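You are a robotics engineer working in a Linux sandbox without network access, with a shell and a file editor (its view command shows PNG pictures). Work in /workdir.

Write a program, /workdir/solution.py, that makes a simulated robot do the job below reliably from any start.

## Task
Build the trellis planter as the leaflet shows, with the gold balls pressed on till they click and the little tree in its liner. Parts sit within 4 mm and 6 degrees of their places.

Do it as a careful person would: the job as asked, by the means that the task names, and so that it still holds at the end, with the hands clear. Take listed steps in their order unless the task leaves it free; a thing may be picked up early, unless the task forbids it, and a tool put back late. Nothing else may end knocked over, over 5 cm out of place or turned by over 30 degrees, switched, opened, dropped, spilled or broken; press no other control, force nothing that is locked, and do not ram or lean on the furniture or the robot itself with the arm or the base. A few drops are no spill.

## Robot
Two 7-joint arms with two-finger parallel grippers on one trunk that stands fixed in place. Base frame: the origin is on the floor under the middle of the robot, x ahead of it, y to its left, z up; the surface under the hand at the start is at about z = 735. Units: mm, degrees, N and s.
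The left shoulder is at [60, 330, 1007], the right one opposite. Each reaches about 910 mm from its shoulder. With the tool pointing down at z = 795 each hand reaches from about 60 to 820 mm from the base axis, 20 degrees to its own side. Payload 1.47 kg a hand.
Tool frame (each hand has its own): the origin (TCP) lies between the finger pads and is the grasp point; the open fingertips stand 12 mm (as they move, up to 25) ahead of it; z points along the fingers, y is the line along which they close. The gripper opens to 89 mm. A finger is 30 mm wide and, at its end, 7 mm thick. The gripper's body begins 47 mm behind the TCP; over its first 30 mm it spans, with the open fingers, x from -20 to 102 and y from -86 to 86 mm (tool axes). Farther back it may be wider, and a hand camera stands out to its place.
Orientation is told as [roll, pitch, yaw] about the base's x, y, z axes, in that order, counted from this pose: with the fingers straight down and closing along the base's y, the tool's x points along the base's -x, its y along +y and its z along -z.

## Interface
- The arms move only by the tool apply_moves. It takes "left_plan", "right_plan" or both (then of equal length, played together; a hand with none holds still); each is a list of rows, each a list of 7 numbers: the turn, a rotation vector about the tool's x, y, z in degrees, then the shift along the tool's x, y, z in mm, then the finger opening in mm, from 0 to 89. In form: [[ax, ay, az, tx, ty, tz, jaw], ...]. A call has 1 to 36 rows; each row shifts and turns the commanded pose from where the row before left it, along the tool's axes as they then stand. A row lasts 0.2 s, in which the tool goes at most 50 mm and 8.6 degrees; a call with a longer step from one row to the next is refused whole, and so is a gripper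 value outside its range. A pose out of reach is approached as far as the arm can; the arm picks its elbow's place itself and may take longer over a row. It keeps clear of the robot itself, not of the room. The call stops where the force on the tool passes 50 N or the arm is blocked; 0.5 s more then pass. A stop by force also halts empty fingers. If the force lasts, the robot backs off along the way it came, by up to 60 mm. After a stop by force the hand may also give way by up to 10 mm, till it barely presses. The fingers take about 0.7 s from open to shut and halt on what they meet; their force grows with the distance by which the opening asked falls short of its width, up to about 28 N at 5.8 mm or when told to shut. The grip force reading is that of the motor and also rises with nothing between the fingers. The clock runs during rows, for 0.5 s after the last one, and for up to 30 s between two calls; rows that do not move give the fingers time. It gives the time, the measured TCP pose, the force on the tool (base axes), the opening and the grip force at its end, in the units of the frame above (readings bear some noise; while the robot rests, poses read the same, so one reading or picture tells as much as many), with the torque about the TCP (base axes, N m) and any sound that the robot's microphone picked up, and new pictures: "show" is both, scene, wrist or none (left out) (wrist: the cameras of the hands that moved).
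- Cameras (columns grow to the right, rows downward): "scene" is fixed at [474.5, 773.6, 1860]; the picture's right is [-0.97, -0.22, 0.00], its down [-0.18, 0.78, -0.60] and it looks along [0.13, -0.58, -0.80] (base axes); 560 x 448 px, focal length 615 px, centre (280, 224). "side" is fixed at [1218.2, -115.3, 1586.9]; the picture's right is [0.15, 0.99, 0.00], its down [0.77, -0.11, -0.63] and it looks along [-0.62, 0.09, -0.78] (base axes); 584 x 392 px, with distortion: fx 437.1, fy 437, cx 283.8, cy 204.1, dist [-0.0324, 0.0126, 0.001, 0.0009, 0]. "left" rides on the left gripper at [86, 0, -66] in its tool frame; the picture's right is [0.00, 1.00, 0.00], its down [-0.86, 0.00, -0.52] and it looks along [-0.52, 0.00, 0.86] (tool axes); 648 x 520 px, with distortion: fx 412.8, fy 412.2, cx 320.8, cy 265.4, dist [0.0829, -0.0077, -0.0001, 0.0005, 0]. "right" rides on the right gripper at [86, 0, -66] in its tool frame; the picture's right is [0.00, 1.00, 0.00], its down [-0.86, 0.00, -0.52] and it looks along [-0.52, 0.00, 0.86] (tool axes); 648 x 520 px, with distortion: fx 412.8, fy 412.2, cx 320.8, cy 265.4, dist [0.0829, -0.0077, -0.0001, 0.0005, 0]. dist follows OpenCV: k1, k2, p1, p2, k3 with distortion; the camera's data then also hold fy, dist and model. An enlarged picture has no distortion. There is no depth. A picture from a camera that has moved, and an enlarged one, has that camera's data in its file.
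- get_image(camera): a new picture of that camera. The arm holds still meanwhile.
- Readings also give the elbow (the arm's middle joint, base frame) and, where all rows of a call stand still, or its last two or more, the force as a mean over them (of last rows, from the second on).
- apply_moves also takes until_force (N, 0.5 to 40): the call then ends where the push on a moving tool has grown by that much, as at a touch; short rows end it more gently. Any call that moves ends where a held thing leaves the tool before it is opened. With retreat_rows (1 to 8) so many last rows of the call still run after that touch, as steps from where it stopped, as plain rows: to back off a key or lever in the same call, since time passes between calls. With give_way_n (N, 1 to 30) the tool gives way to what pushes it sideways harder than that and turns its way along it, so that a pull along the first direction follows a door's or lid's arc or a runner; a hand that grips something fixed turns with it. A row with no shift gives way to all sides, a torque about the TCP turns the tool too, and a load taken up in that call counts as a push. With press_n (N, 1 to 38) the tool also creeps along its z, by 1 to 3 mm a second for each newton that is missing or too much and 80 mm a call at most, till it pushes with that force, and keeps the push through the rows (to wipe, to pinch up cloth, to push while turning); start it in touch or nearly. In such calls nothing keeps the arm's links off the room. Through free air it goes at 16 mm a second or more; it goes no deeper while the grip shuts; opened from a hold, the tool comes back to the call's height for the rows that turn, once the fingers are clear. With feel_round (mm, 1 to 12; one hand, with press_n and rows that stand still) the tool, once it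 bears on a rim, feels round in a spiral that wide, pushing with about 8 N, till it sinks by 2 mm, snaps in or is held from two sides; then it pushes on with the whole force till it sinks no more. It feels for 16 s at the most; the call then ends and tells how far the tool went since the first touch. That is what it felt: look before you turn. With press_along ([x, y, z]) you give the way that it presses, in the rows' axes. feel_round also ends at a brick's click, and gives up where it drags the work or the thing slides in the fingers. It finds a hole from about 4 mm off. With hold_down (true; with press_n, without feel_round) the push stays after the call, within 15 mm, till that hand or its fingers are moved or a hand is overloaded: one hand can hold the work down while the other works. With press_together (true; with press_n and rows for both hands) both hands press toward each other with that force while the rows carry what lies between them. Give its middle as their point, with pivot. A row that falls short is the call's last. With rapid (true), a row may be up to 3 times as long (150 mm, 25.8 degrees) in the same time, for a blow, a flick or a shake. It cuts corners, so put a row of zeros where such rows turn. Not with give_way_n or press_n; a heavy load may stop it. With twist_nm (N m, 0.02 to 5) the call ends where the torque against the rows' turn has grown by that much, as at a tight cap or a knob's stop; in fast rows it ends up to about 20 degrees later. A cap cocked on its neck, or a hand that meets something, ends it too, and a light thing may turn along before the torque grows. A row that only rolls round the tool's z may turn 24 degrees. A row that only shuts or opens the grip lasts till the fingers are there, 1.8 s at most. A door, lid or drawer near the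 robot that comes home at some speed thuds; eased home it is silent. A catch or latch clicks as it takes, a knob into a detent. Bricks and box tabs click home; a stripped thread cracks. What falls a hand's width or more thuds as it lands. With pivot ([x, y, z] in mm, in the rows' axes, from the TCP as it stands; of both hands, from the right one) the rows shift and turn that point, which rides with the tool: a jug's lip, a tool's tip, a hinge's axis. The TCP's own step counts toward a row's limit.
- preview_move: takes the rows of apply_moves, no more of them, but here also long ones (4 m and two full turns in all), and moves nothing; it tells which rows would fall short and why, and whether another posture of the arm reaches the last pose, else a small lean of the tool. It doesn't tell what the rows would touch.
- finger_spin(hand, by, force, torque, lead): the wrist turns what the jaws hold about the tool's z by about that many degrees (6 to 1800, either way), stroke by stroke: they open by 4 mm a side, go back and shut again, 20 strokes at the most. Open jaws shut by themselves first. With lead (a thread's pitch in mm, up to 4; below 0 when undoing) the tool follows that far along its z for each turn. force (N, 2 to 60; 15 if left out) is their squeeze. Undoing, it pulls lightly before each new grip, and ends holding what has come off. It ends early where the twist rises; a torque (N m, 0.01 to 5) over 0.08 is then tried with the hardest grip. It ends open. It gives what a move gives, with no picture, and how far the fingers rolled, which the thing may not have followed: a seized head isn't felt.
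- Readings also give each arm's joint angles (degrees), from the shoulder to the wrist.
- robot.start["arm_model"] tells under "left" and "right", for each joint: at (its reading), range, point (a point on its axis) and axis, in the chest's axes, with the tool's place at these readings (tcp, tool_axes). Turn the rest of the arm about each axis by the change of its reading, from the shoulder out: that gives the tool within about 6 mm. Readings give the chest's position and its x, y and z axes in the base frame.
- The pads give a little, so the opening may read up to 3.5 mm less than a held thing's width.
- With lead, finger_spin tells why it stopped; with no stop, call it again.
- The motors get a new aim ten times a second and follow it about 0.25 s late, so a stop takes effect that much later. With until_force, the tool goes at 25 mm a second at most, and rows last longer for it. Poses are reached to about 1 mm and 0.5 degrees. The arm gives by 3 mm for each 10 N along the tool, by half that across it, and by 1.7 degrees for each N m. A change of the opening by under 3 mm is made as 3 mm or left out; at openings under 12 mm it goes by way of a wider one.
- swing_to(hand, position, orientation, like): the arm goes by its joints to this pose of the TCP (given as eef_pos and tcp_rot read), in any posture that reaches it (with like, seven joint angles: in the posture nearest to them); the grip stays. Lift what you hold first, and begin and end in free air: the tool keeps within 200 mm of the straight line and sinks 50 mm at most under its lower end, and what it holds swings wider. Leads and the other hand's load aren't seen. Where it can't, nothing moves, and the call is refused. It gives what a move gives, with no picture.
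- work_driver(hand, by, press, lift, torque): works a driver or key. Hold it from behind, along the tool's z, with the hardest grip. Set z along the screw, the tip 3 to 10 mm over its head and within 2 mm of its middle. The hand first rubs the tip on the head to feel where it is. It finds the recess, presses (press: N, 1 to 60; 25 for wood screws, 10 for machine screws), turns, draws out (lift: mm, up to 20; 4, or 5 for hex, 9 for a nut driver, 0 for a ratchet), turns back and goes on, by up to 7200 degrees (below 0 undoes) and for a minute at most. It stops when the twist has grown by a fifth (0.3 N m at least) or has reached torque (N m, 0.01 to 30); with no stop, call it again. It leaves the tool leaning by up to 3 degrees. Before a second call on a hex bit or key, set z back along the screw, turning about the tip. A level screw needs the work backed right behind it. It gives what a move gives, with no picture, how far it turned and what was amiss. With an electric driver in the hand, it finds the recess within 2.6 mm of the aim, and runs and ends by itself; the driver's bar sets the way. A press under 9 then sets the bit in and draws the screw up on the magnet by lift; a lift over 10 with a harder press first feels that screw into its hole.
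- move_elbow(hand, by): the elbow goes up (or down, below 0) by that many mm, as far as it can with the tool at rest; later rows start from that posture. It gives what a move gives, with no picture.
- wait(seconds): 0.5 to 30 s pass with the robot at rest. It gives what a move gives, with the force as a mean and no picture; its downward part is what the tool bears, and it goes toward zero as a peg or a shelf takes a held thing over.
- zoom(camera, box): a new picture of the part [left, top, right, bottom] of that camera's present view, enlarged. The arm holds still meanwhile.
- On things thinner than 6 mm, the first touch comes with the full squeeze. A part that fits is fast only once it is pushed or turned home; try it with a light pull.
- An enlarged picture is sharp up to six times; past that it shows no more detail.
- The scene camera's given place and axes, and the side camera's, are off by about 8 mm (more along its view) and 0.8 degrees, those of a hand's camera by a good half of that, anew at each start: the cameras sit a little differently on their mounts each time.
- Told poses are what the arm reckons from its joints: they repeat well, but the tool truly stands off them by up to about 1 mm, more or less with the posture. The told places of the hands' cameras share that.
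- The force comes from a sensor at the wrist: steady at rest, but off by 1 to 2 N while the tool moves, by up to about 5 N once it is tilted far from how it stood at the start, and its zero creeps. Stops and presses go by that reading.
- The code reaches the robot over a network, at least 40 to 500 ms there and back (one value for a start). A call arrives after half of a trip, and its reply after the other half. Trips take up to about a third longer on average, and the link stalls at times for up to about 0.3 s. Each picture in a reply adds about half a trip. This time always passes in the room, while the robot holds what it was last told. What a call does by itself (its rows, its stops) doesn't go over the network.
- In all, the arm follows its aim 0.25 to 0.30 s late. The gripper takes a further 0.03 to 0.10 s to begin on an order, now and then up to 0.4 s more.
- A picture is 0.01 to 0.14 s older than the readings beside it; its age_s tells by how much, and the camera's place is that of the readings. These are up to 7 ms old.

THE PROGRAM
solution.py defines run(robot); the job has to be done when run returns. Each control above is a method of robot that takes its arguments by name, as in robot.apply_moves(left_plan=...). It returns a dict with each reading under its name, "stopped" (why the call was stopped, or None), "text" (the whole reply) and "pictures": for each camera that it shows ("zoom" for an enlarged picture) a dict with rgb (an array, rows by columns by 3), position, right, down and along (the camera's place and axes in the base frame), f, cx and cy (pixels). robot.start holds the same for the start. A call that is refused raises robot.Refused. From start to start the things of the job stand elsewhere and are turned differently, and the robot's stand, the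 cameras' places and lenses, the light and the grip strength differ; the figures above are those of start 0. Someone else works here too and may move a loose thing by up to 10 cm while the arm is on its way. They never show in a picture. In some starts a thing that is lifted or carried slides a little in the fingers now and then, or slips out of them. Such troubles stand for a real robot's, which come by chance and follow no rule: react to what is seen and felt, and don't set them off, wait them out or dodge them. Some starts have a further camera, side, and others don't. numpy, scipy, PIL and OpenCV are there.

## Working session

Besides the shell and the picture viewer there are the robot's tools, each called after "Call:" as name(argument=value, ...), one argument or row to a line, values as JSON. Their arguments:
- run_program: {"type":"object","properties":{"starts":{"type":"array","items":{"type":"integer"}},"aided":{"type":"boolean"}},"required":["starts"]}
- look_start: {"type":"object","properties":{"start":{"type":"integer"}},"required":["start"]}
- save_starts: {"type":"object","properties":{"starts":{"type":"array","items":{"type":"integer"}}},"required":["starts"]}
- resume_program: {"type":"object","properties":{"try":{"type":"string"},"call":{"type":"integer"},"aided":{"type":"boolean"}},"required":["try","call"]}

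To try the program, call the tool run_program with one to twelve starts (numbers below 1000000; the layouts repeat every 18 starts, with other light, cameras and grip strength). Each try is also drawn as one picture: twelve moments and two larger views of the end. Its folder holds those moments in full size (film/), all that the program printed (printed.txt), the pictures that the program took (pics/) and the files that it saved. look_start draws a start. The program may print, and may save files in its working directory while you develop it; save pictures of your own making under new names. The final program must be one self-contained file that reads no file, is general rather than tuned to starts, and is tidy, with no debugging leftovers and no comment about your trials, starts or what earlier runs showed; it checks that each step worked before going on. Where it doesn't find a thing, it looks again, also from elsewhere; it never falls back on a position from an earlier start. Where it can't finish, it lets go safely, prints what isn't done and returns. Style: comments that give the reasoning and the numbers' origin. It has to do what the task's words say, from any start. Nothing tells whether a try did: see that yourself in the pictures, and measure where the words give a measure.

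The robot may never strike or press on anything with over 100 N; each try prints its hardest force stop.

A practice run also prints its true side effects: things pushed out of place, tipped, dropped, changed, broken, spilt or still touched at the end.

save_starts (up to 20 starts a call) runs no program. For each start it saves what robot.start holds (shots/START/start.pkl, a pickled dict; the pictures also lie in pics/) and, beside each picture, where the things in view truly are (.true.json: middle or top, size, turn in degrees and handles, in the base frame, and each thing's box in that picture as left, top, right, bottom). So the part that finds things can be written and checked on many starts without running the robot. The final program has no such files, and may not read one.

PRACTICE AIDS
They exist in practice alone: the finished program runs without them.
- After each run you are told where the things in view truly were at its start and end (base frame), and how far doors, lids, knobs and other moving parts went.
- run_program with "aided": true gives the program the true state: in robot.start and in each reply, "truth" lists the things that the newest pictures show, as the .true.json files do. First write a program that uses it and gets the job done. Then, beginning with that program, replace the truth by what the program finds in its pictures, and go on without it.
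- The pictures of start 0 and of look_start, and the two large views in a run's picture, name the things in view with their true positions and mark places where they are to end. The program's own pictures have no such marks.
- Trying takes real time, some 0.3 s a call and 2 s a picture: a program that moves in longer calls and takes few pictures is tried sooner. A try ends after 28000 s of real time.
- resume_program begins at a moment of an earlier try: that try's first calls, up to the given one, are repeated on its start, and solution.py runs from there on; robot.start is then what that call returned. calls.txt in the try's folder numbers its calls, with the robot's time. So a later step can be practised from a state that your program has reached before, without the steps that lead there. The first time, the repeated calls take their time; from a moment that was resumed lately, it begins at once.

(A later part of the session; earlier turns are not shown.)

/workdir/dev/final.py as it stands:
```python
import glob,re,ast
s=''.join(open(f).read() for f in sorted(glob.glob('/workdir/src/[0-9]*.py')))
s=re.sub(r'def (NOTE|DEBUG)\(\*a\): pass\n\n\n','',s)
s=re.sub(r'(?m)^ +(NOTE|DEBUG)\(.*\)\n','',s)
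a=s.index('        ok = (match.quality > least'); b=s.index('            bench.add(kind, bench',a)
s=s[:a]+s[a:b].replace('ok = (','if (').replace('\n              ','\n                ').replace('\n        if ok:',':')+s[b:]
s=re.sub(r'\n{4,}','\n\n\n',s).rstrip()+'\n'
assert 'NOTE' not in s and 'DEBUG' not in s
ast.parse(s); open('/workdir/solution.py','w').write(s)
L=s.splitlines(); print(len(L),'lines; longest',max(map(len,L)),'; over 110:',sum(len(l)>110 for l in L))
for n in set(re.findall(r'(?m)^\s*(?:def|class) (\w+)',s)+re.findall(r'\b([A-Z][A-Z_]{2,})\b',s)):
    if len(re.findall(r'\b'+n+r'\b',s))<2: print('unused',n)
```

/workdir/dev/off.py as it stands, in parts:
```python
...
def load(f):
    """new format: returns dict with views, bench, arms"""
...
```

Call:
resume_program(
  try="015_start65",
  call=384,
  aided=true,
)

```text
start 65: the program ran to its end; ended at 737 s after 3 calls; force stops 0; side effects: none; picture: runs/025_start65/film.png
truly, at the start (base frame, mm): grooved post middle [560.0, -182.0, 813.0], turned -90.0 degrees; grooved post middle [560.0, -234.0, 813.0], turned -90.0 degrees; grooved post middle [560.0, -286.0, 813.0], turned -90.0 degrees; grooved post middle [560.0, -338.0, 813.0], turned -90.0 degrees; trellis panel middle [625.0, 270.0, 794.0], turned -90.0 degrees; trellis panel middle [683.0, 270.0, 794.0], turned -90.0 degrees; trellis panel middle [741.0, 270.0, 794.0], turned -90.0 degrees; trellis panel middle [799.0, 270.0, 794.0], turned -90.0 degrees; planter rim middle [794.0, -10.0, 763.0], turned -90.0 degrees; zinc liner middle [801.0, -266.0, 805.0], turned 41.0 degrees; silk box tree middle [644.0, -338.0, 853.0], turned 16.0 degrees; ball finial middle [544.0, 341.0, 761.0], turned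 -57.0 degrees; ball finial middle [618.0, 190.0, 761.0], turned -25.0 degrees; ball finial middle [594.0, 94.0, 761.0], turned -108.0 degrees; ball finial middle [743.0, 140.0, 761.0], turned -130.0 degrees; planter base middle [615.0, -10.0, 756.0], turned -90.0 degrees
truly, at the end (base frame, mm): grooved post middle [557.0, 48.0, 819.0], turned 0.0 degrees; grooved post middle [673.0, 48.0, 819.0], turned 180.0 degrees; grooved post middle [673.0, -68.0, 819.0], turned -90.0 degrees; grooved post middle [557.0, -68.0, 819.0], turned -90.0 degrees; trellis panel middle [557.0, -10.0, 816.0], turned -90.0 degrees; trellis panel middle [616.0, 48.0, 816.0], turned 0.0 degrees; trellis panel middle [616.0, -68.0, 816.0], turned 0.0 degrees; trellis panel middle [673.0, -11.0, 816.0], turned -90.0 degrees; planter rim middle [615.0, -11.0, 871.0], turned 0.0 degrees; zinc liner middle [801.0, -266.0, 805.0], turned 41.0 degrees; silk box tree middle [644.0, -338.0, 853.0], turned 16.0 degrees; ball finial middle [557.0, 48.0, 893.0], turned -148.0 degrees; ball finial middle [557.0, -68.0, 893.0], turned 5.0 degrees; ball finial middle [594.0, 94.0, 761.0], turned -108.0 degrees; ball finial middle [773.0, 207.0, 756.0], turned -158.0 degrees; planter kit board middle [695.0, -10.0, 748.0], turned -90.0 degrees
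[([557.0, 48.0, 893.0], 0), ([557.0, -68.0, 893.0], 0), ([594.0, 94.0, 761.0], 0), ([773.0, 207.0, 756.0], 79)] 38.1
0.0
[([557.0, 48.0, 893.0], 0), ([557.0, -68.0, 893.0], 0), ([594.0, 94.0, 761.0], 0), ([773.0, 207.0, 756.0], 79)]
```

```bash
cd /workdir && cp dev/solution_v014.py solution.py
```

```text
(no output)
```

View /workdir/runs/025_start65/beforeafter.png

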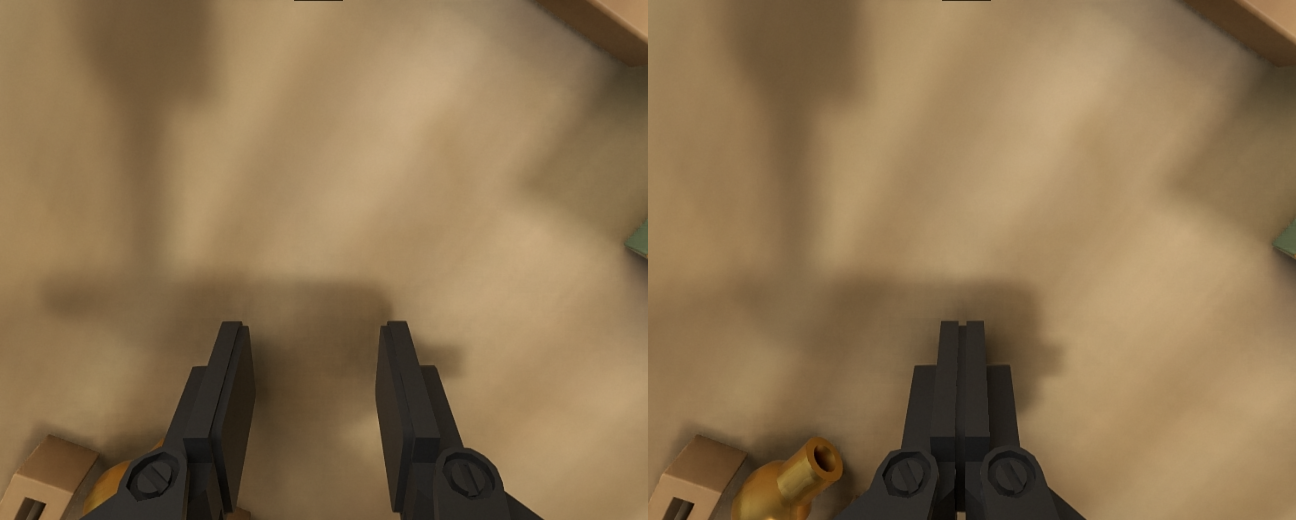

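```bash
cd /workdir && python3 dev/final.py && python3 -m pyflakes solution.py 2>&1 | head; md5sum solution.py; cp solution.py dev/solution_v026.py; rm -rf src_v026; cp -r src src_v026; grep -n "open(\|pickle\|truth\|print(" solution.py; awk 'length>112{print FILENAME": "FNR": "length}' solution.py
```

```text
2014 lines; longest 119 ; over 110: 12
unused INTER_LINEAR
unused TCP
python3.13: No module named pyflakes
ea9ca970663a740fc4488382478dd5b5  solution.py
1993:                print(f"Looking again, as {trouble}.")
2008:        print(f"Stopping, as {trouble}.")
2012:        print(f"The hands are not back at rest, as {trouble}.")
2014:    print(f"Not done: {', '.join(left)}." if left else "The planter is built.")
solution.py: 569: 113
solution.py: 571: 115
solution.py: 715: 115
solution.py: 899: 114
solution.py: 953: 119
solution.py: 954: 117
solution.py: 1069: 115
solution.py: 1425: 113
solution.py: 1437: 113
```

Call:
run_program(
  starts=[72,73,74,75,76,77,78,79,80,81,82,83],
)

```text
start 72: the program ran to its end; ended at 896 s after 494 calls; force stops 0; side effects: none; picture: runs/026_start72/film.png
truly, at the start (base frame, mm): grooved post middle [560.0, -182.0, 813.0], turned -90.0 degrees; grooved post middle [560.0, -234.0, 813.0], turned -90.0 degrees; grooved post middle [560.0, -286.0, 813.0], turned -90.0 degrees; grooved post middle [560.0, -338.0, 813.0], turned -90.0 degrees; trellis panel middle [625.0, 270.0, 794.0], turned -90.0 degrees; trellis panel middle [683.0, 270.0, 794.0], turned -90.0 degrees; trellis panel middle [741.0, 270.0, 794.0], turned -90.0 degrees; trellis panel middle [799.0, 270.0, 794.0], turned -90.0 degrees; planter rim middle [794.0, -10.0, 763.0], turned -90.0 degrees; zinc liner middle [660.0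, -194.0, 805.0], turned 127.0 degrees; silk box tree middle [760.0, -327.0, 853.0], turned -78.0 degrees; ball finial middle [523.0, 337.0, 761.0], turned -166.0 degrees; ball finial middle [533.0, 143.0, 761.0], turned 107.0 degrees; ball finial middle [681.0, 132.0, 761.0], turned -64.0 degrees; ball finial middle [828.0, 94.0, 761.0], turned -58.0 degrees; serviette middle [731.0, 797.0, 751.0], its own corners [[751.0, 872.0, 736.0], [805.0, 751.0, 736.0], [763.0, 696.0, 736.0], [659.0, 844.0, 736.0]], 25% lying open
truly, at the end (base frame, mm): grooved post middle [673.0, 48.0, 819.0], turned -90.0 degrees; grooved post middle [557.0, 48.0, 819.0], turned 0.0 degrees; grooved post middle [673.0, -68.0, 819.0], turned -90.0 degrees; grooved post middle [557.0, -68.0, 819.0], turned -90.0 degrees; trellis panel middle [557.0, -10.0, 816.0], turned -90.0 degrees; trellis panel middle [616.0, 48.0, 816.0], turned 0.0 degrees; trellis panel middle [616.0, -69.0, 816.0], turned 0.0 degrees; trellis panel middle [674.0, -11.0, 816.0], turned -90.0 degrees; planter rim middle [616.0, -10.0, 871.0], turned -90.0 degrees; zinc liner middle [615.0, -9.0, 827.0], turned -173.0 degrees; silk box tree middle [616.0, -9.0, 880.0], turned -48.0 degrees; ball finial middle [557.0, 48.0, 893.0], turned -77.0 degrees; ball finial middle [673.0, -68.0, 893.0], turned 122.0 degrees; ball finial middle [557.0, -68.0, 893.0], turned -94.0 degrees; ball finial middle [673.0, 48.0, 893.0], turned -44.0 degrees
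The planter is built.

start 73: the program ran to its end; ended at 1014 s after 514 calls; force stops 0; side effects: none; picture: runs/026_start73/film.png
truly, at the start (base frame, mm): grooved post middle [560.0, -82.0, 813.0], turned -90.0 degrees; grooved post middle [560.0, -134.0, 813.0], turned -90.0 degrees; grooved post middle [560.0, -186.0, 813.0], turned -90.0 degrees; grooved post middle [560.0, -238.0, 813.0], turned -90.0 degrees; trellis panel middle [625.0, 370.0, 794.0], turned -90.0 degrees; trellis panel middle [683.0, 370.0, 794.0], turned -90.0 degrees; trellis panel middle [741.0, 370.0, 794.0], turned -90.0 degrees; trellis panel middle [799.0, 370.0, 794.0], turned -90.0 degrees; planter rim middle [794.0, 90.0, 763.0], turned -90.0 degrees; zinc liner middle [792.0, -85.0, 805.0], turned -47.0 degrees; silk box tree middle [667.0, -64.0, 853.0], turned 108.0 degrees; ball finial middle [680.0, 218.0, 761.0], turned -133.0 degrees; ball finial middle [720.0, 273.0, 761.0], turned 69.0 degrees; ball finial middle [663.0, 266.0, 761.0], turned 67.0 degrees; ball finial middle [764.0, 231.0, 761.0], turned -62.0 degrees; planter base middle [615.0, 90.0, 756.0], turned -90.0 degrees
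truly, at the end (base frame, mm): grooved post middle [673.0, 32.0, 819.0], turned 90.0 degrees; grooved post middle [673.0, 148.0, 819.0], turned -90.0 degrees; grooved post middle [557.0, 32.0, 819.0], turned 0.0 degrees; grooved post middle [557.0, 148.0, 819.0], turned -90.0 degrees; trellis panel middle [557.0, 90.0, 816.0], turned -90.0 degrees; trellis panel middle [616.0, 32.0, 816.0], turned 0.0 degrees; trellis panel middle [616.0, 148.0, 816.0], turned 0.0 degrees; trellis panel middle [673.0, 90.0, 816.0], turned 91.0 degrees; planter rim middle [615.0, 90.0, 871.0], turned -90.0 degrees; zinc liner middle [616.0, 90.0, 827.0], turned -82.0 degrees; silk box tree middle [615.0, 90.0, 880.0], turned 78.0 degrees; ball finial middle [557.0, 32.0, 893.0], turned -163.0 degrees; ball finial middle [557.0, 148.0, 893.0], turned 80.0 degrees; ball finial middle [673.0, 148.0, 893.0], turned -38.0 degrees; ball finial middle [673.0, 32.0, 893.0], turned 13.0 degrees
The planter is built.

start 74: the program ran to its end; ended at 962 s after 538 calls; force stops 0; side effects: none; picture: runs/026_start74/film.png
truly, at the start (base frame, mm): grooved post middle [560.0, -182.0, 813.0], turned -90.0 degrees; grooved post middle [560.0, -234.0, 813.0], turned -90.0 degrees; grooved post middle [560.0, -286.0, 813.0], turned -90.0 degrees; grooved post middle [560.0, -338.0, 813.0], turned -90.0 degrees; trellis panel middle [625.0, 270.0, 794.0], turned -90.0 degrees; trellis panel middle [683.0, 270.0, 794.0], turned -90.0 degrees; trellis panel middle [741.0, 270.0, 794.0], turned -90.0 degrees; trellis panel middle [799.0, 270.0, 794.0], turned -90.0 degrees; planter rim middle [794.0, -10.0, 763.0], turned -90.0 degrees; zinc liner middle [705.0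, -164.0, 805.0], turned 66.0 degrees; silk box tree middle [648.0, -339.0, 853.0], turned -62.0 degrees; ball finial middle [739.0, 135.0, 761.0], turned -34.0 degrees; ball finial middle [584.0, 233.0, 761.0], turned 77.0 degrees; ball finial middle [525.0, 213.0, 761.0], turned -23.0 degrees; ball finial middle [585.0, 109.0, 761.0], turned -64.0 degrees; serviette middle [731.0, 797.0, 751.0], its own corners [[751.0, 872.0, 736.0], [805.0, 751.0, 736.0], [763.0, 696.0, 736.0], [659.0, 844.0, 736.0]], 25% lying open
truly, at the end (base frame, mm): grooved post middle [557.0, -68.0, 819.0], turned -90.0 degrees; grooved post middle [557.0, 48.0, 819.0], turned 0.0 degrees; grooved post middle [673.0, -68.0, 819.0], turned -90.0 degrees; grooved post middle [673.0, 48.0, 819.0], turned 0.0 degrees; trellis panel middle [557.0, -10.0, 816.0], turned -90.0 degrees; trellis panel middle [616.0, 48.0, 816.0], turned 0.0 degrees; trellis panel middle [616.0, -68.0, 816.0], turned 0.0 degrees; trellis panel middle [674.0, -10.0, 816.0], turned -90.0 degrees; planter rim middle [616.0, -10.0, 871.0], turned -90.0 degrees; zinc liner middle [613.0, -10.0, 827.0], turned 110.0 degrees; silk box tree middle [613.0, -10.0, 880.0], turned 74.0 degrees; ball finial middle [673.0, 48.0, 893.0], turned -4.0 degrees; ball finial middle [557.0, 48.0, 893.0], turned -177.0 degrees; ball finial middle [557.0, -68.0, 893.0], turned -129.0 degrees; ball finial middle [673.0, -68.0, 893.0], turned -77.0 degrees
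Looking again, as the ball is no longer where it was.
The planter is built.

start 75: the program ran to its end; ended at 948 s after 513 calls; force stops 0; side effects: none; picture: runs/026_start75/film.png
truly, at the start (base frame, mm): grooved post middle [560.0, -182.0, 813.0], turned -90.0 degrees; grooved post middle [560.0, -234.0, 813.0], turned -90.0 degrees; grooved post middle [560.0, -286.0, 813.0], turned -90.0 degrees; grooved post middle [560.0, -338.0, 813.0], turned -90.0 degrees; trellis panel middle [625.0, 270.0, 794.0], turned -90.0 degrees; trellis panel middle [683.0, 270.0, 794.0], turned -90.0 degrees; trellis panel middle [741.0, 270.0, 794.0], turned -90.0 degrees; trellis panel middle [799.0, 270.0, 794.0], turned -90.0 degrees; planter rim middle [794.0, -10.0, 763.0], turned -90.0 degrees; zinc liner middle [672.0, -185.0, 805.0], turned 1.0 degrees; silk box tree middle [709.0, -493.0, 775.0], turned -5.0 degrees; ball finial middle [647.0, 189.0, 761.0], turned -28.0 degrees; ball finial middle [582.0, 184.0, 761.0], turned 161.0 degrees; ball finial middle [697.0, 118.0, 761.0], turned 74.0 degrees; ball finial middle [608.0, 129.0, 761.0], turned 69.0 degrees; serviette middle [731.0, 797.0, 751.0], its own corners [[751.0, 872.0, 736.0], [805.0, 751.0, 736.0], [763.0, 696.0, 736.0], [659.0, 844.0, 736.0]], 25% lying open
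truly, at the end (base frame, mm): grooved post middle [673.0, -68.0, 819.0], turned -90.0 degrees; grooved post middle [557.0, -68.0, 819.0], turned -89.0 degrees; grooved post middle [557.0, 48.0, 819.0], turned 0.0 degrees; grooved post middle [673.0, 48.0, 819.0], turned -180.0 degrees; trellis panel middle [558.0, -10.0, 816.0], turned -90.0 degrees; trellis panel middle [616.0, 48.0, 816.0], turned 0.0 degrees; trellis panel middle [616.0, -68.0, 816.0], turned 0.0 degrees; trellis panel middle [674.0, -10.0, 816.0], turned -90.0 degrees; planter rim middle [615.0, -10.0, 871.0], turned -90.0 degrees; zinc liner middle [616.0, -10.0, 827.0], turned 136.0 degrees; silk box tree middle [615.0, -10.0, 880.0], turned -139.0 degrees; ball finial middle [673.0, 48.0, 893.0], turned -13.0 degrees; ball finial middle [673.0, -68.0, 893.0], turned 147.0 degrees; ball finial middle [557.0, -68.0, 893.0], turned -2.0 degrees; ball finial middle [557.0, 48.0, 893.0], turned 111.0 degrees
The planter is built.

start 76: the program ran to its end; ended at 1013 s after 547 calls; force stops 0; side effects: none; picture: runs/026_start76/film.png
truly, at the start (base frame, mm): grooved post middle [560.0, -182.0, 813.0], turned -90.0 degrees; grooved post middle [560.0, -234.0, 813.0], turned -90.0 degrees; grooved post middle [560.0, -286.0, 813.0], turned -90.0 degrees; grooved post middle [560.0, -338.0, 813.0], turned -90.0 degrees; trellis panel middle [625.0, 270.0, 794.0], turned -90.0 degrees; trellis panel middle [683.0, 270.0, 794.0], turned -90.0 degrees; trellis panel middle [741.0, 270.0, 794.0], turned -90.0 degrees; trellis panel middle [799.0, 270.0, 794.0], turned -90.0 degrees; planter rim middle [794.0, -10.0, 763.0], turned -90.0 degrees; zinc liner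 middle [834.0, -167.0, 805.0], turned 111.0 degrees; silk box tree middle [693.0, -364.0, 853.0], turned 39.0 degrees; ball finial middle [596.0, 114.0, 761.0], turned 0.0 degrees; ball finial middle [531.0, 450.0, 746.0], turned -132.0 degrees; ball finial middle [521.0, 140.0, 761.0], turned -45.0 degrees; ball finial middle [670.0, 133.0, 761.0], turned -92.0 degrees; planter base middle [615.0, -10.0, 756.0], turned -90.0 degrees
truly, at the end (base frame, mm): grooved post middle [673.0, -68.0, 819.0], turned -90.0 degrees; grooved post middle [557.0, -68.0, 819.0], turned -90.0 degrees; grooved post middle [557.0, 48.0, 819.0], turned 0.0 degrees; grooved post middle [673.0, 48.0, 819.0], turned -180.0 degrees; trellis panel middle [558.0, -11.0, 816.0], turned -90.0 degrees; trellis panel middle [616.0, 47.0, 816.0], turned 0.0 degrees; trellis panel middle [616.0, -69.0, 816.0], turned 0.0 degrees; trellis panel middle [674.0, -11.0, 816.0], turned -90.0 degrees; planter rim middle [615.0, -10.0, 871.0], turned -90.0 degrees; zinc liner middle [615.0, -11.0, 827.0], turned 97.0 degrees; silk box tree middle [615.0, -10.0, 880.0], turned -6.0 degrees; ball finial middle [557.0, 48.0, 893.0], turned -165.0 degrees; ball finial middle [673.0, 48.0, 893.0], turned 109.0 degrees; ball finial middle [673.0, -68.0, 893.0], turned -104.0 degrees; ball finial middle [557.0, -68.0, 893.0], turned 88.0 degrees
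The planter is built.

start 77: the program ran to its end; ended at 1198 s after 554 calls; force stops 0; side effects: none; picture: runs/026_start77/film.png
truly, at the start (base frame, mm): grooved post middle [560.0, -82.0, 813.0], turned -90.0 degrees; grooved post middle [560.0, -134.0, 813.0], turned -90.0 degrees; grooved post middle [560.0, -186.0, 813.0], turned -90.0 degrees; grooved post middle [560.0, -238.0, 813.0], turned -90.0 degrees; trellis panel middle [625.0, 370.0, 794.0], turned -90.0 degrees; trellis panel middle [683.0, 370.0, 794.0], turned -90.0 degrees; trellis panel middle [741.0, 370.0, 794.0], turned -90.0 degrees; trellis panel middle [799.0, 370.0, 794.0], turned -90.0 degrees; planter rim middle [794.0, 90.0, 763.0], turned -90.0 degrees; zinc liner middle [814.0, -130.0, 805.0], turned -90.0 degrees; silk box tree middle [640.0, -136.0, 853.0], turned -153.0 degrees; ball finial middle [640.0, 241.0, 761.0], turned 32.0 degrees; ball finial middle [578.0, 368.0, 761.0], turned -77.0 degrees; ball finial middle [655.0, 287.0, 761.0], turned 117.0 degrees; ball finial middle [526.0, 205.0, 761.0], turned -114.0 degrees; planter base middle [615.0, 90.0, 756.0], turned -90.0 degrees
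truly, at the end (base frame, mm): grooved post middle [673.0, 148.0, 819.0], turned -90.0 degrees; grooved post middle [557.0, 148.0, 819.0], turned -179.0 degrees; grooved post middle [674.0, 32.0, 819.0], turned 180.0 degrees; grooved post middle [557.0, 32.0, 819.0], turned 0.0 degrees; trellis panel middle [616.0, 148.0, 816.0], turned 0.0 degrees; trellis panel middle [616.0, 31.0, 816.0], turned 0.0 degrees; trellis panel middle [557.0, 90.0, 816.0], turned -90.0 degrees; trellis panel middle [673.0, 89.0, 816.0], turned 90.0 degrees; planter rim middle [615.0, 90.0, 871.0], turned 180.0 degrees; zinc liner middle [616.0, 91.0, 827.0], turned -102.0 degrees; silk box tree middle [615.0, 91.0, 880.0], turned 163.0 degrees; ball finial middle [557.0, 32.0, 893.0], turned 152.0 degrees; ball finial middle [557.0, 148.0, 893.0], turned 29.0 degrees; ball finial middle [673.0, 148.0, 893.0], turned -11.0 degrees; ball finial middle [674.0, 32.0, 893.0], turned 38.0 degrees
Looking again, as the ball is no longer where it was.
The planter is built.

start 78: the program ran to its end; ended at 1243 s after 648 calls; force stops 0; side effects: none; picture: runs/026_start78/film.png
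truly, at the start (base frame, mm): grooved post middle [560.0, -282.0, 813.0], turned -90.0 degrees; grooved post middle [560.0, -334.0, 813.0], turned -90.0 degrees; grooved post middle [560.0, -386.0, 813.0], turned -90.0 degrees; grooved post middle [560.0, -438.0, 813.0], turned -90.0 degrees; trellis panel middle [625.0, 170.0, 794.0], turned -90.0 degrees; trellis panel middle [683.0, 170.0, 794.0], turned -90.0 degrees; trellis panel middle [741.0, 170.0, 794.0], turned -90.0 degrees; trellis panel middle [799.0, 170.0, 794.0], turned -90.0 degrees; planter rim middle [794.0, -110.0, 763.0], turned -90.0 degrees; zinc liner middle [697.0, -266.0, 805.0], turned 2.0 degrees; silk box tree middle [779.0, -430.0, 853.0], turned -170.0 degrees; ball finial middle [682.0, 51.0, 761.0], turned 80.0 degrees; ball finial middle [636.0, 327.0, 746.0], turned 25.0 degrees; ball finial middle [771.0, 9.0, 761.0], turned 158.0 degrees; ball finial middle [601.0, 1.0, 761.0], turned -132.0 degrees; serviette middle [731.0, 697.0, 751.0], its own corners [[751.0, 772.0, 736.0], [805.0, 651.0, 736.0], [763.0, 596.0, 736.0], [659.0, 744.0, 736.0]], 25% lying open
truly, at the end (base frame, mm): grooved post middle [673.0, -52.0, 819.0], turned -90.0 degrees; grooved post middle [557.0, -168.0, 819.0], turned -90.0 degrees; grooved post middle [673.0, -168.0, 819.0], turned -89.0 degrees; grooved post middle [557.0, -52.0, 819.0], turned -90.0 degrees; trellis panel middle [673.0, -110.0, 816.0], turned -90.0 degrees; trellis panel middle [558.0, -110.0, 816.0], turned -90.0 degrees; trellis panel middle [616.0, -53.0, 816.0], turned 0.0 degrees; trellis panel middle [616.0, -169.0, 816.0], turned 0.0 degrees; planter rim middle [615.0, -110.0, 871.0], turned -90.0 degrees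; zinc liner middle [615.0, -110.0, 827.0], turned -24.0 degrees; silk box tree middle [615.0, -110.0, 880.0], turned -98.0 degrees; ball finial middle [557.0, -52.0, 893.0], turned -130.0 degrees; ball finial middle [673.0, -168.0, 893.0], turned -64.0 degrees; ball finial middle [673.0, -52.0, 893.0], turned 158.0 degrees; ball finial middle [557.0, -168.0, 893.0], turned 76.0 degrees
Looking again, as the part slipped out of the fingers.
Looking again, as the fingers read 0.0 mm, which is no liner.
The planter is built.

start 79: the program ran to its end; ended at 899 s after 493 calls; force stops 0; side effects: none; picture: runs/026_start79/film.png
truly, at the start (base frame, mm): grooved post middle [560.0, -182.0, 813.0], turned -90.0 degrees; grooved post middle [560.0, -234.0, 813.0], turned -90.0 degrees; grooved post middle [560.0, -286.0, 813.0], turned -90.0 degrees; grooved post middle [560.0, -338.0, 813.0], turned -90.0 degrees; trellis panel middle [625.0, 270.0, 794.0], turned -90.0 degrees; trellis panel middle [683.0, 270.0, 794.0], turned -90.0 degrees; trellis panel middle [741.0, 270.0, 794.0], turned -90.0 degrees; trellis panel middle [799.0, 270.0, 794.0], turned -90.0 degrees; planter rim middle [794.0, -10.0, 763.0], turned -90.0 degrees; zinc liner middle [701.0, -160.0, 805.0], turned -109.0 degrees; silk box tree middle [735.0, -342.0, 853.0], turned 97.0 degrees; ball finial middle [729.0, 101.0, 761.0], turned -122.0 degrees; ball finial middle [682.0, 116.0, 761.0], turned -117.0 degrees; ball finial middle [847.0, 177.0, 761.0], turned -72.0 degrees; ball finial middle [625.0, 146.0, 761.0], turned -23.0 degrees; planter base middle [615.0, -10.0, 756.0], turned -90.0 degrees
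truly, at the end (base frame, mm): grooved post middle [557.0, 48.0, 819.0], turned 0.0 degrees; grooved post middle [673.0, 48.0, 819.0], turned 0.0 degrees; grooved post middle [673.0, -68.0, 819.0], turned -90.0 degrees; grooved post middle [557.0, -68.0, 819.0], turned -90.0 degrees; trellis panel middle [616.0, 48.0, 816.0], turned 0.0 degrees; trellis panel middle [557.0, -10.0, 816.0], turned -90.0 degrees; trellis panel middle [616.0, -68.0, 816.0], turned -180.0 degrees; trellis panel middle [674.0, -10.0, 816.0], turned -90.0 degrees; planter rim middle [616.0, -10.0, 871.0], turned -90.0 degrees; zinc liner middle [615.0, -9.0, 827.0], turned -80.0 degrees; silk box tree middle [614.0, -10.0, 880.0], turned 82.0 degrees; ball finial middle [673.0, 48.0, 893.0], turned -77.0 degrees; ball finial middle [557.0, -68.0, 893.0], turned -57.0 degrees; ball finial middle [673.0, -68.0, 893.0], turned -100.0 degrees; ball finial middle [557.0, 48.0, 893.0], turned 126.0 degrees
The planter is built.

start 80: the program ran to its end; ended at 967 s after 510 calls; force stops 0; side effects: none; picture: runs/026_start80/film.png
truly, at the start (base frame, mm): grooved post middle [560.0, -232.0, 813.0], turned -90.0 degrees; grooved post middle [560.0, -284.0, 813.0], turned -90.0 degrees; grooved post middle [560.0, -336.0, 813.0], turned -90.0 degrees; grooved post middle [560.0, -388.0, 813.0], turned -90.0 degrees; trellis panel middle [625.0, 220.0, 794.0], turned -90.0 degrees; trellis panel middle [683.0, 220.0, 794.0], turned -90.0 degrees; trellis panel middle [741.0, 220.0, 794.0], turned -90.0 degrees; trellis panel middle [799.0, 220.0, 794.0], turned -90.0 degrees; planter rim middle [794.0, -60.0, 763.0], turned -90.0 degrees; zinc liner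 middle [685.0, -244.0, 805.0], turned -120.0 degrees; silk box tree middle [743.0, -411.0, 853.0], turned 43.0 degrees; ball finial middle [626.0, 397.0, 746.0], turned -156.0 degrees; ball finial middle [574.0, 179.0, 761.0], turned -63.0 degrees; ball finial middle [541.0, 309.0, 751.0], turned -18.0 degrees; ball finial middle [774.0, 309.0, 751.0], turned -97.0 degrees; serviette middle [731.0, 747.0, 751.0], its own corners [[751.0, 822.0, 736.0], [805.0, 701.0, 736.0], [763.0, 646.0, 736.0], [659.0, 794.0, 736.0]], 25% lying open
truly, at the end (base frame, mm): grooved post middle [673.0, -2.0, 819.0], turned 0.0 degrees; grooved post middle [673.0, -118.0, 819.0], turned -91.0 degrees; grooved post middle [557.0, -118.0, 819.0], turned -89.0 degrees; grooved post middle [557.0, -2.0, 819.0], turned -1.0 degrees; trellis panel middle [616.0, -118.0, 816.0], turned 0.0 degrees; trellis panel middle [557.0, -60.0, 816.0], turned -90.0 degrees; trellis panel middle [616.0, -3.0, 816.0], turned 0.0 degrees; trellis panel middle [674.0, -60.0, 816.0], turned -90.0 degrees; planter rim middle [615.0, -60.0, 871.0], turned -90.0 degrees; zinc liner middle [615.0, -60.0, 827.0], turned -60.0 degrees; silk box tree middle [613.0, -59.0, 880.0], turned -16.0 degrees; ball finial middle [673.0, -118.0, 893.0], turned 85.0 degrees; ball finial middle [557.0, -118.0, 893.0], turned -139.0 degrees; ball finial middle [557.0, -2.0, 893.0], turned -163.0 degrees; ball finial middle [673.0, -2.0, 893.0], turned -142.0 degrees
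The planter is built.

start 81: the program ran to its end; ended at 2400 s after 1246 calls; force stops 0; side effects: none; picture: runs/026_start81/film.png
truly, at the start (base frame, mm): grooved post middle [560.0, -182.0, 813.0], turned -90.0 degrees; grooved post middle [560.0, -234.0, 813.0], turned -90.0 degrees; grooved post middle [560.0, -286.0, 813.0], turned -90.0 degrees; grooved post middle [560.0, -338.0, 813.0], turned -90.0 degrees; trellis panel middle [625.0, 270.0, 794.0], turned -90.0 degrees; trellis panel middle [683.0, 270.0, 794.0], turned -90.0 degrees; trellis panel middle [741.0, 270.0, 794.0], turned -90.0 degrees; trellis panel middle [799.0, 270.0, 794.0], turned -90.0 degrees; planter rim middle [794.0, -10.0, 763.0], turned -90.0 degrees; zinc liner middle [750.0, -159.0, 805.0], turned 18.0 degrees; silk box tree middle [685.0, -317.0, 853.0], turned -117.0 degrees; ball finial middle [662.0, 169.0, 761.0], turned 137.0 degrees; ball finial middle [731.0, 121.0, 761.0], turned 79.0 degrees; ball finial middle [528.0, 97.0, 761.0], turned 12.0 degrees; ball finial middle [806.0, 100.0, 761.0], turned -153.0 degrees; planter base middle [615.0, -10.0, 756.0], turned -90.0 degrees
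truly, at the end (base frame, mm): grooved post middle [673.0, 48.0, 819.0], turned -90.0 degrees; grooved post middle [557.0, 48.0, 819.0], turned 0.0 degrees; grooved post middle [674.0, -69.0, 819.0], turned -90.0 degrees; grooved post middle [558.0, -68.0, 819.0], turned -90.0 degrees; trellis panel middle [616.0, 48.0, 816.0], turned 0.0 degrees; trellis panel middle [615.0, -68.0, 816.0], turned 0.0 degrees; trellis panel middle [557.0, -10.0, 816.0], turned -90.0 degrees; trellis panel middle [674.0, -11.0, 816.0], turned -90.0 degrees; planter rim middle [615.0, -10.0, 871.0], turned -90.0 degrees; zinc liner middle [615.0, -12.0, 827.0], turned -73.0 degrees; silk box tree middle [616.0, -11.0, 880.0], turned 167.0 degrees; ball finial middle [674.0, -69.0, 893.0], turned 16.0 degrees; ball finial middle [557.0, 48.0, 893.0], turned 109.0 degrees; ball finial middle [673.0, 48.0, 893.0], turned 92.0 degrees; ball finial middle [558.0, -68.0, 893.0], turned 179.0 degrees
Looking again, as the panel is not where it was put.
Looking again, as the ball is no longer where it was.
Looking again, as the ball is not to be seen in the hand.
Looking again, as the right arm did not arrive: it fell short.
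Looking again, as the right arm did not arrive: it fell short.
Looking again, as the liner is not to be seen in the hand.
Looking again, as the liner is not where it was put.
Looking again, as the liner is not where it was put.
The planter is built.

start 82: the program ran to its end; ended at 1253 s after 725 calls; force stops 0; side effects: none; picture: runs/026_start82/film.png
truly, at the start (base frame, mm): grooved post middle [560.0, -82.0, 813.0], turned -90.0 degrees; grooved post middle [560.0, -134.0, 813.0], turned -90.0 degrees; grooved post middle [560.0, -186.0, 813.0], turned -90.0 degrees; grooved post middle [560.0, -238.0, 813.0], turned -90.0 degrees; trellis panel middle [625.0, 370.0, 794.0], turned -90.0 degrees; trellis panel middle [683.0, 370.0, 794.0], turned -90.0 degrees; trellis panel middle [741.0, 370.0, 794.0], turned -90.0 degrees; trellis panel middle [799.0, 370.0, 794.0], turned -90.0 degrees; planter rim middle [794.0, 90.0, 763.0], turned -90.0 degrees; zinc liner middle [666.0, -101.0, 805.0], turned 162.0 degrees; silk box tree middle [794.0, -154.0, 853.0], turned -165.0 degrees; ball finial middle [606.0, 459.0, 751.0], turned 123.0 degrees; ball finial middle [632.0, 279.0, 761.0], turned 35.0 degrees; ball finial middle [729.0, 233.0, 761.0], turned -72.0 degrees; ball finial middle [521.0, -20.0, 761.0], turned -135.0 degrees; planter base middle [615.0, 90.0, 756.0], turned -90.0 degrees
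truly, at the end (base frame, mm): grooved post middle [673.0, 148.0, 819.0], turned -90.0 degrees; grooved post middle [673.0, 32.0, 819.0], turned -180.0 degrees; grooved post middle [557.0, 148.0, 819.0], turned -90.0 degrees; grooved post middle [557.0, 32.0, 819.0], turned -1.0 degrees; trellis panel middle [557.0, 90.0, 816.0], turned -90.0 degrees; trellis panel middle [616.0, 149.0, 816.0], turned 0.0 degrees; trellis panel middle [616.0, 32.0, 816.0], turned 0.0 degrees; trellis panel middle [674.0, 90.0, 816.0], turned 90.0 degrees; planter rim middle [616.0, 90.0, 871.0], turned -90.0 degrees; zinc liner middle [666.0, -101.0, 805.0], turned 162.0 degrees; silk box tree middle [794.0, -154.0, 853.0], turned -165.0 degrees; ball finial middle [673.0, 148.0, 893.0], turned -73.0 degrees; ball finial middle [557.0, 148.0, 893.0], turned -115.0 degrees; ball finial middle [790.0, 227.0, 756.0], turned -24.0 degrees; ball finial middle [557.0, 32.0, 893.0], turned -87.0 degrees
Looking again, as the part slipped out of the fingers.
Stopping, as the work on the ball makes no headway.
Not done: 1 x ball not built in, 1 x liner not built in, 1 x tree not built in.

start 83: the program ran to its end; ended at 1046 s after 524 calls; force stops 0; side effects: none; picture: runs/026_start83/film.png
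truly, at the start (base frame, mm): grooved post middle [560.0, -182.0, 813.0], turned -90.0 degrees; grooved post middle [560.0, -234.0, 813.0], turned -90.0 degrees; grooved post middle [560.0, -286.0, 813.0], turned -90.0 degrees; grooved post middle [560.0, -338.0, 813.0], turned -90.0 degrees; trellis panel middle [625.0, 270.0, 794.0], turned -90.0 degrees; trellis panel middle [683.0, 270.0, 794.0], turned -90.0 degrees; trellis panel middle [741.0, 270.0, 794.0], turned -90.0 degrees; trellis panel middle [799.0, 270.0, 794.0], turned -90.0 degrees; planter rim middle [794.0, -10.0, 763.0], turned -90.0 degrees; zinc liner middle [801.0, -266.0, 805.0], turned 41.0 degrees; silk box tree middle [644.0, -338.0, 853.0], turned 16.0 degrees; ball finial middle [544.0, 341.0, 761.0], turned -57.0 degrees; ball finial middle [618.0, 190.0, 761.0], turned -25.0 degrees; ball finial middle [594.0, 94.0, 761.0], turned -108.0 degrees; ball finial middle [743.0, 140.0, 761.0], turned -130.0 degrees; serviette middle [731.0, 797.0, 751.0], its own corners [[751.0, 872.0, 736.0], [805.0, 751.0, 736.0], [763.0, 696.0, 736.0], [659.0, 844.0, 736.0]], 25% lying open
truly, at the end (base frame, mm): grooved post middle [557.0, -68.0, 819.0], turned -90.0 degrees; grooved post middle [557.0, 48.0, 819.0], turned 0.0 degrees; grooved post middle [673.0, -68.0, 819.0], turned -90.0 degrees; grooved post middle [673.0, 48.0, 819.0], turned -180.0 degrees; trellis panel middle [616.0, 48.0, 816.0], turned 0.0 degrees; trellis panel middle [557.0, -11.0, 816.0], turned -90.0 degrees; trellis panel middle [616.0, -69.0, 816.0], turned 0.0 degrees; trellis panel middle [674.0, -10.0, 816.0], turned -90.0 degrees; planter rim middle [616.0, -10.0, 871.0], turned -90.0 degrees; zinc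 liner middle [616.0, -11.0, 827.0], turned 58.0 degrees; silk box tree middle [615.0, -10.0, 880.0], turned -59.0 degrees; ball finial middle [557.0, 48.0, 893.0], turned 63.0 degrees; ball finial middle [557.0, -68.0, 893.0], turned -54.0 degrees; ball finial middle [674.0, -68.0, 893.0], turned -3.0 degrees; ball finial middle [673.0, 48.0, 893.0], turned -159.0 degrees
The planter is built.
```

```bash
cd /workdir; for s in 81 82; do ls runs/026_start$s/pics | wc -l; ls runs/026_start$s/pics | tail -4; done; sed -n 560,575p runs/026_start82/calls.txt; cat runs/026_start82/pics/$(ls runs/026_start82/pics | grep -v true | grep json | tail -1)
```

```text
646
993_right.json
993_right.png
995_zoom.json
995_zoom.png
376
775_left.json
775_left.png
777_zoom.json
777_zoom.png
560 1010.0 s wait
561 1010.1 s get_image
562 1011.3 s wait
563 1011.4 s get_image
564 1012.7 s apply_moves
565 1015.8 s apply_moves
566 1016.8 s apply_moves
567 1018.8 s apply_moves
568 1021.5 s apply_moves
569 1022.6 s wait
570 1022.7 s get_image
571 1023.9 s wait
572 1024.0 s zoom
573 1026.2 s apply_moves
574 1027.3 s wait
575 1027.4 s get_image
{"position": [310.4, -320.5, 1091.8], "right": [-0.8001, 0.5999, 0.0066], "down": [0.2484, 0.3213, 0.9139], "along": [0.5461, 0.7328, -0.406], "f": 1657.1, "cx": 307.3, "cy": 468.8, "age_s": 0.089}
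```

View /workdir/runs/026_start82/film.png

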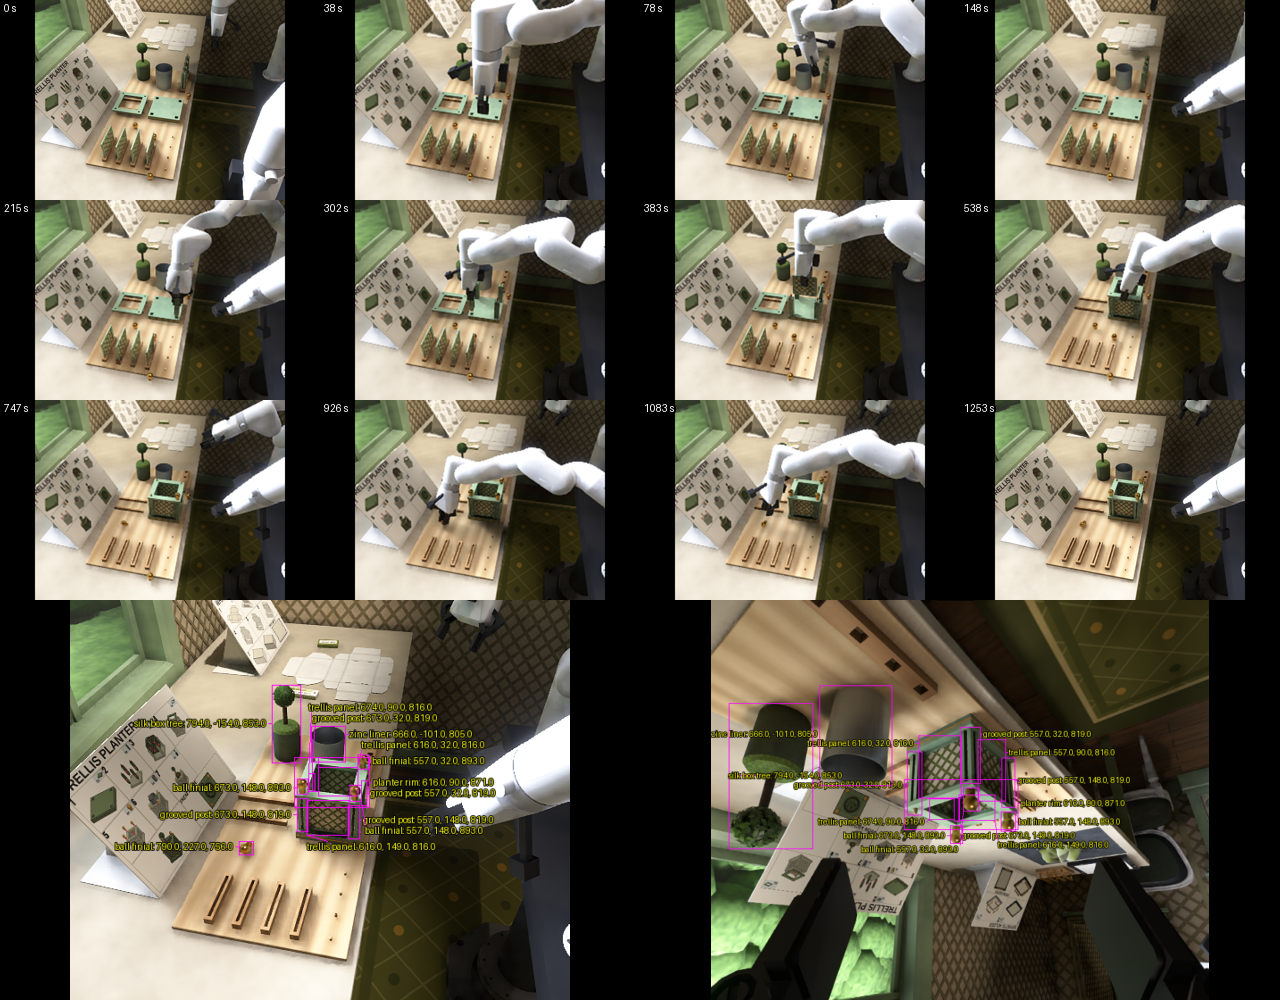

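```bash
cd /workdir && cat > dev/strip.py <<'E'
import sys,glob,json,cv2,numpy as np,os
d,cam,lo,hi,out=sys.argv[1:6]; P=np.array(eval(sys.argv[6]),float); R=float(sys.argv[7]); S=160; W=8
fs=sorted((int(os.path.basename(f).split('_')[0]),f) for f in glob.glob(f'{d}/pics/*.png') if any(c in f for c in cam.split(',')))
tiles=[]
for n,f in fs:
    if not int(lo)<=n<=int(hi): continue
    j=json.load(open(f[:-3]+'json')); im=cv2.imread(f); v=P-j['position']; z=v@j['along']
    u=j['cx']+j['f']*v@j['right']/z; w=j['cy']+j['f']*v@j['down']/z; k=S/(2*R*j['f']/z)
    t=cv2.warpAffine(im,np.array([[k,0,S/2-k*u],[0,k,S/2-k*w]]),(S,S))
    cv2.putText(t,'%d %s'%(n,np.round(j['position']).astype(int).tolist()),(2,12),0,.36,(255,255,0),1); tiles.append(t)
while len(tiles)%W: tiles.append(tiles[0]*0)
cv2.imwrite(out,np.vstack([np.hstack(tiles[i:i+W]) for i in range(0,len(tiles),W)]))
E
python3 dev/strip.py runs/026_start82 left 500 780 /tmp/s82.png "(785,228,760)" 60
```

```text
(no output)
```

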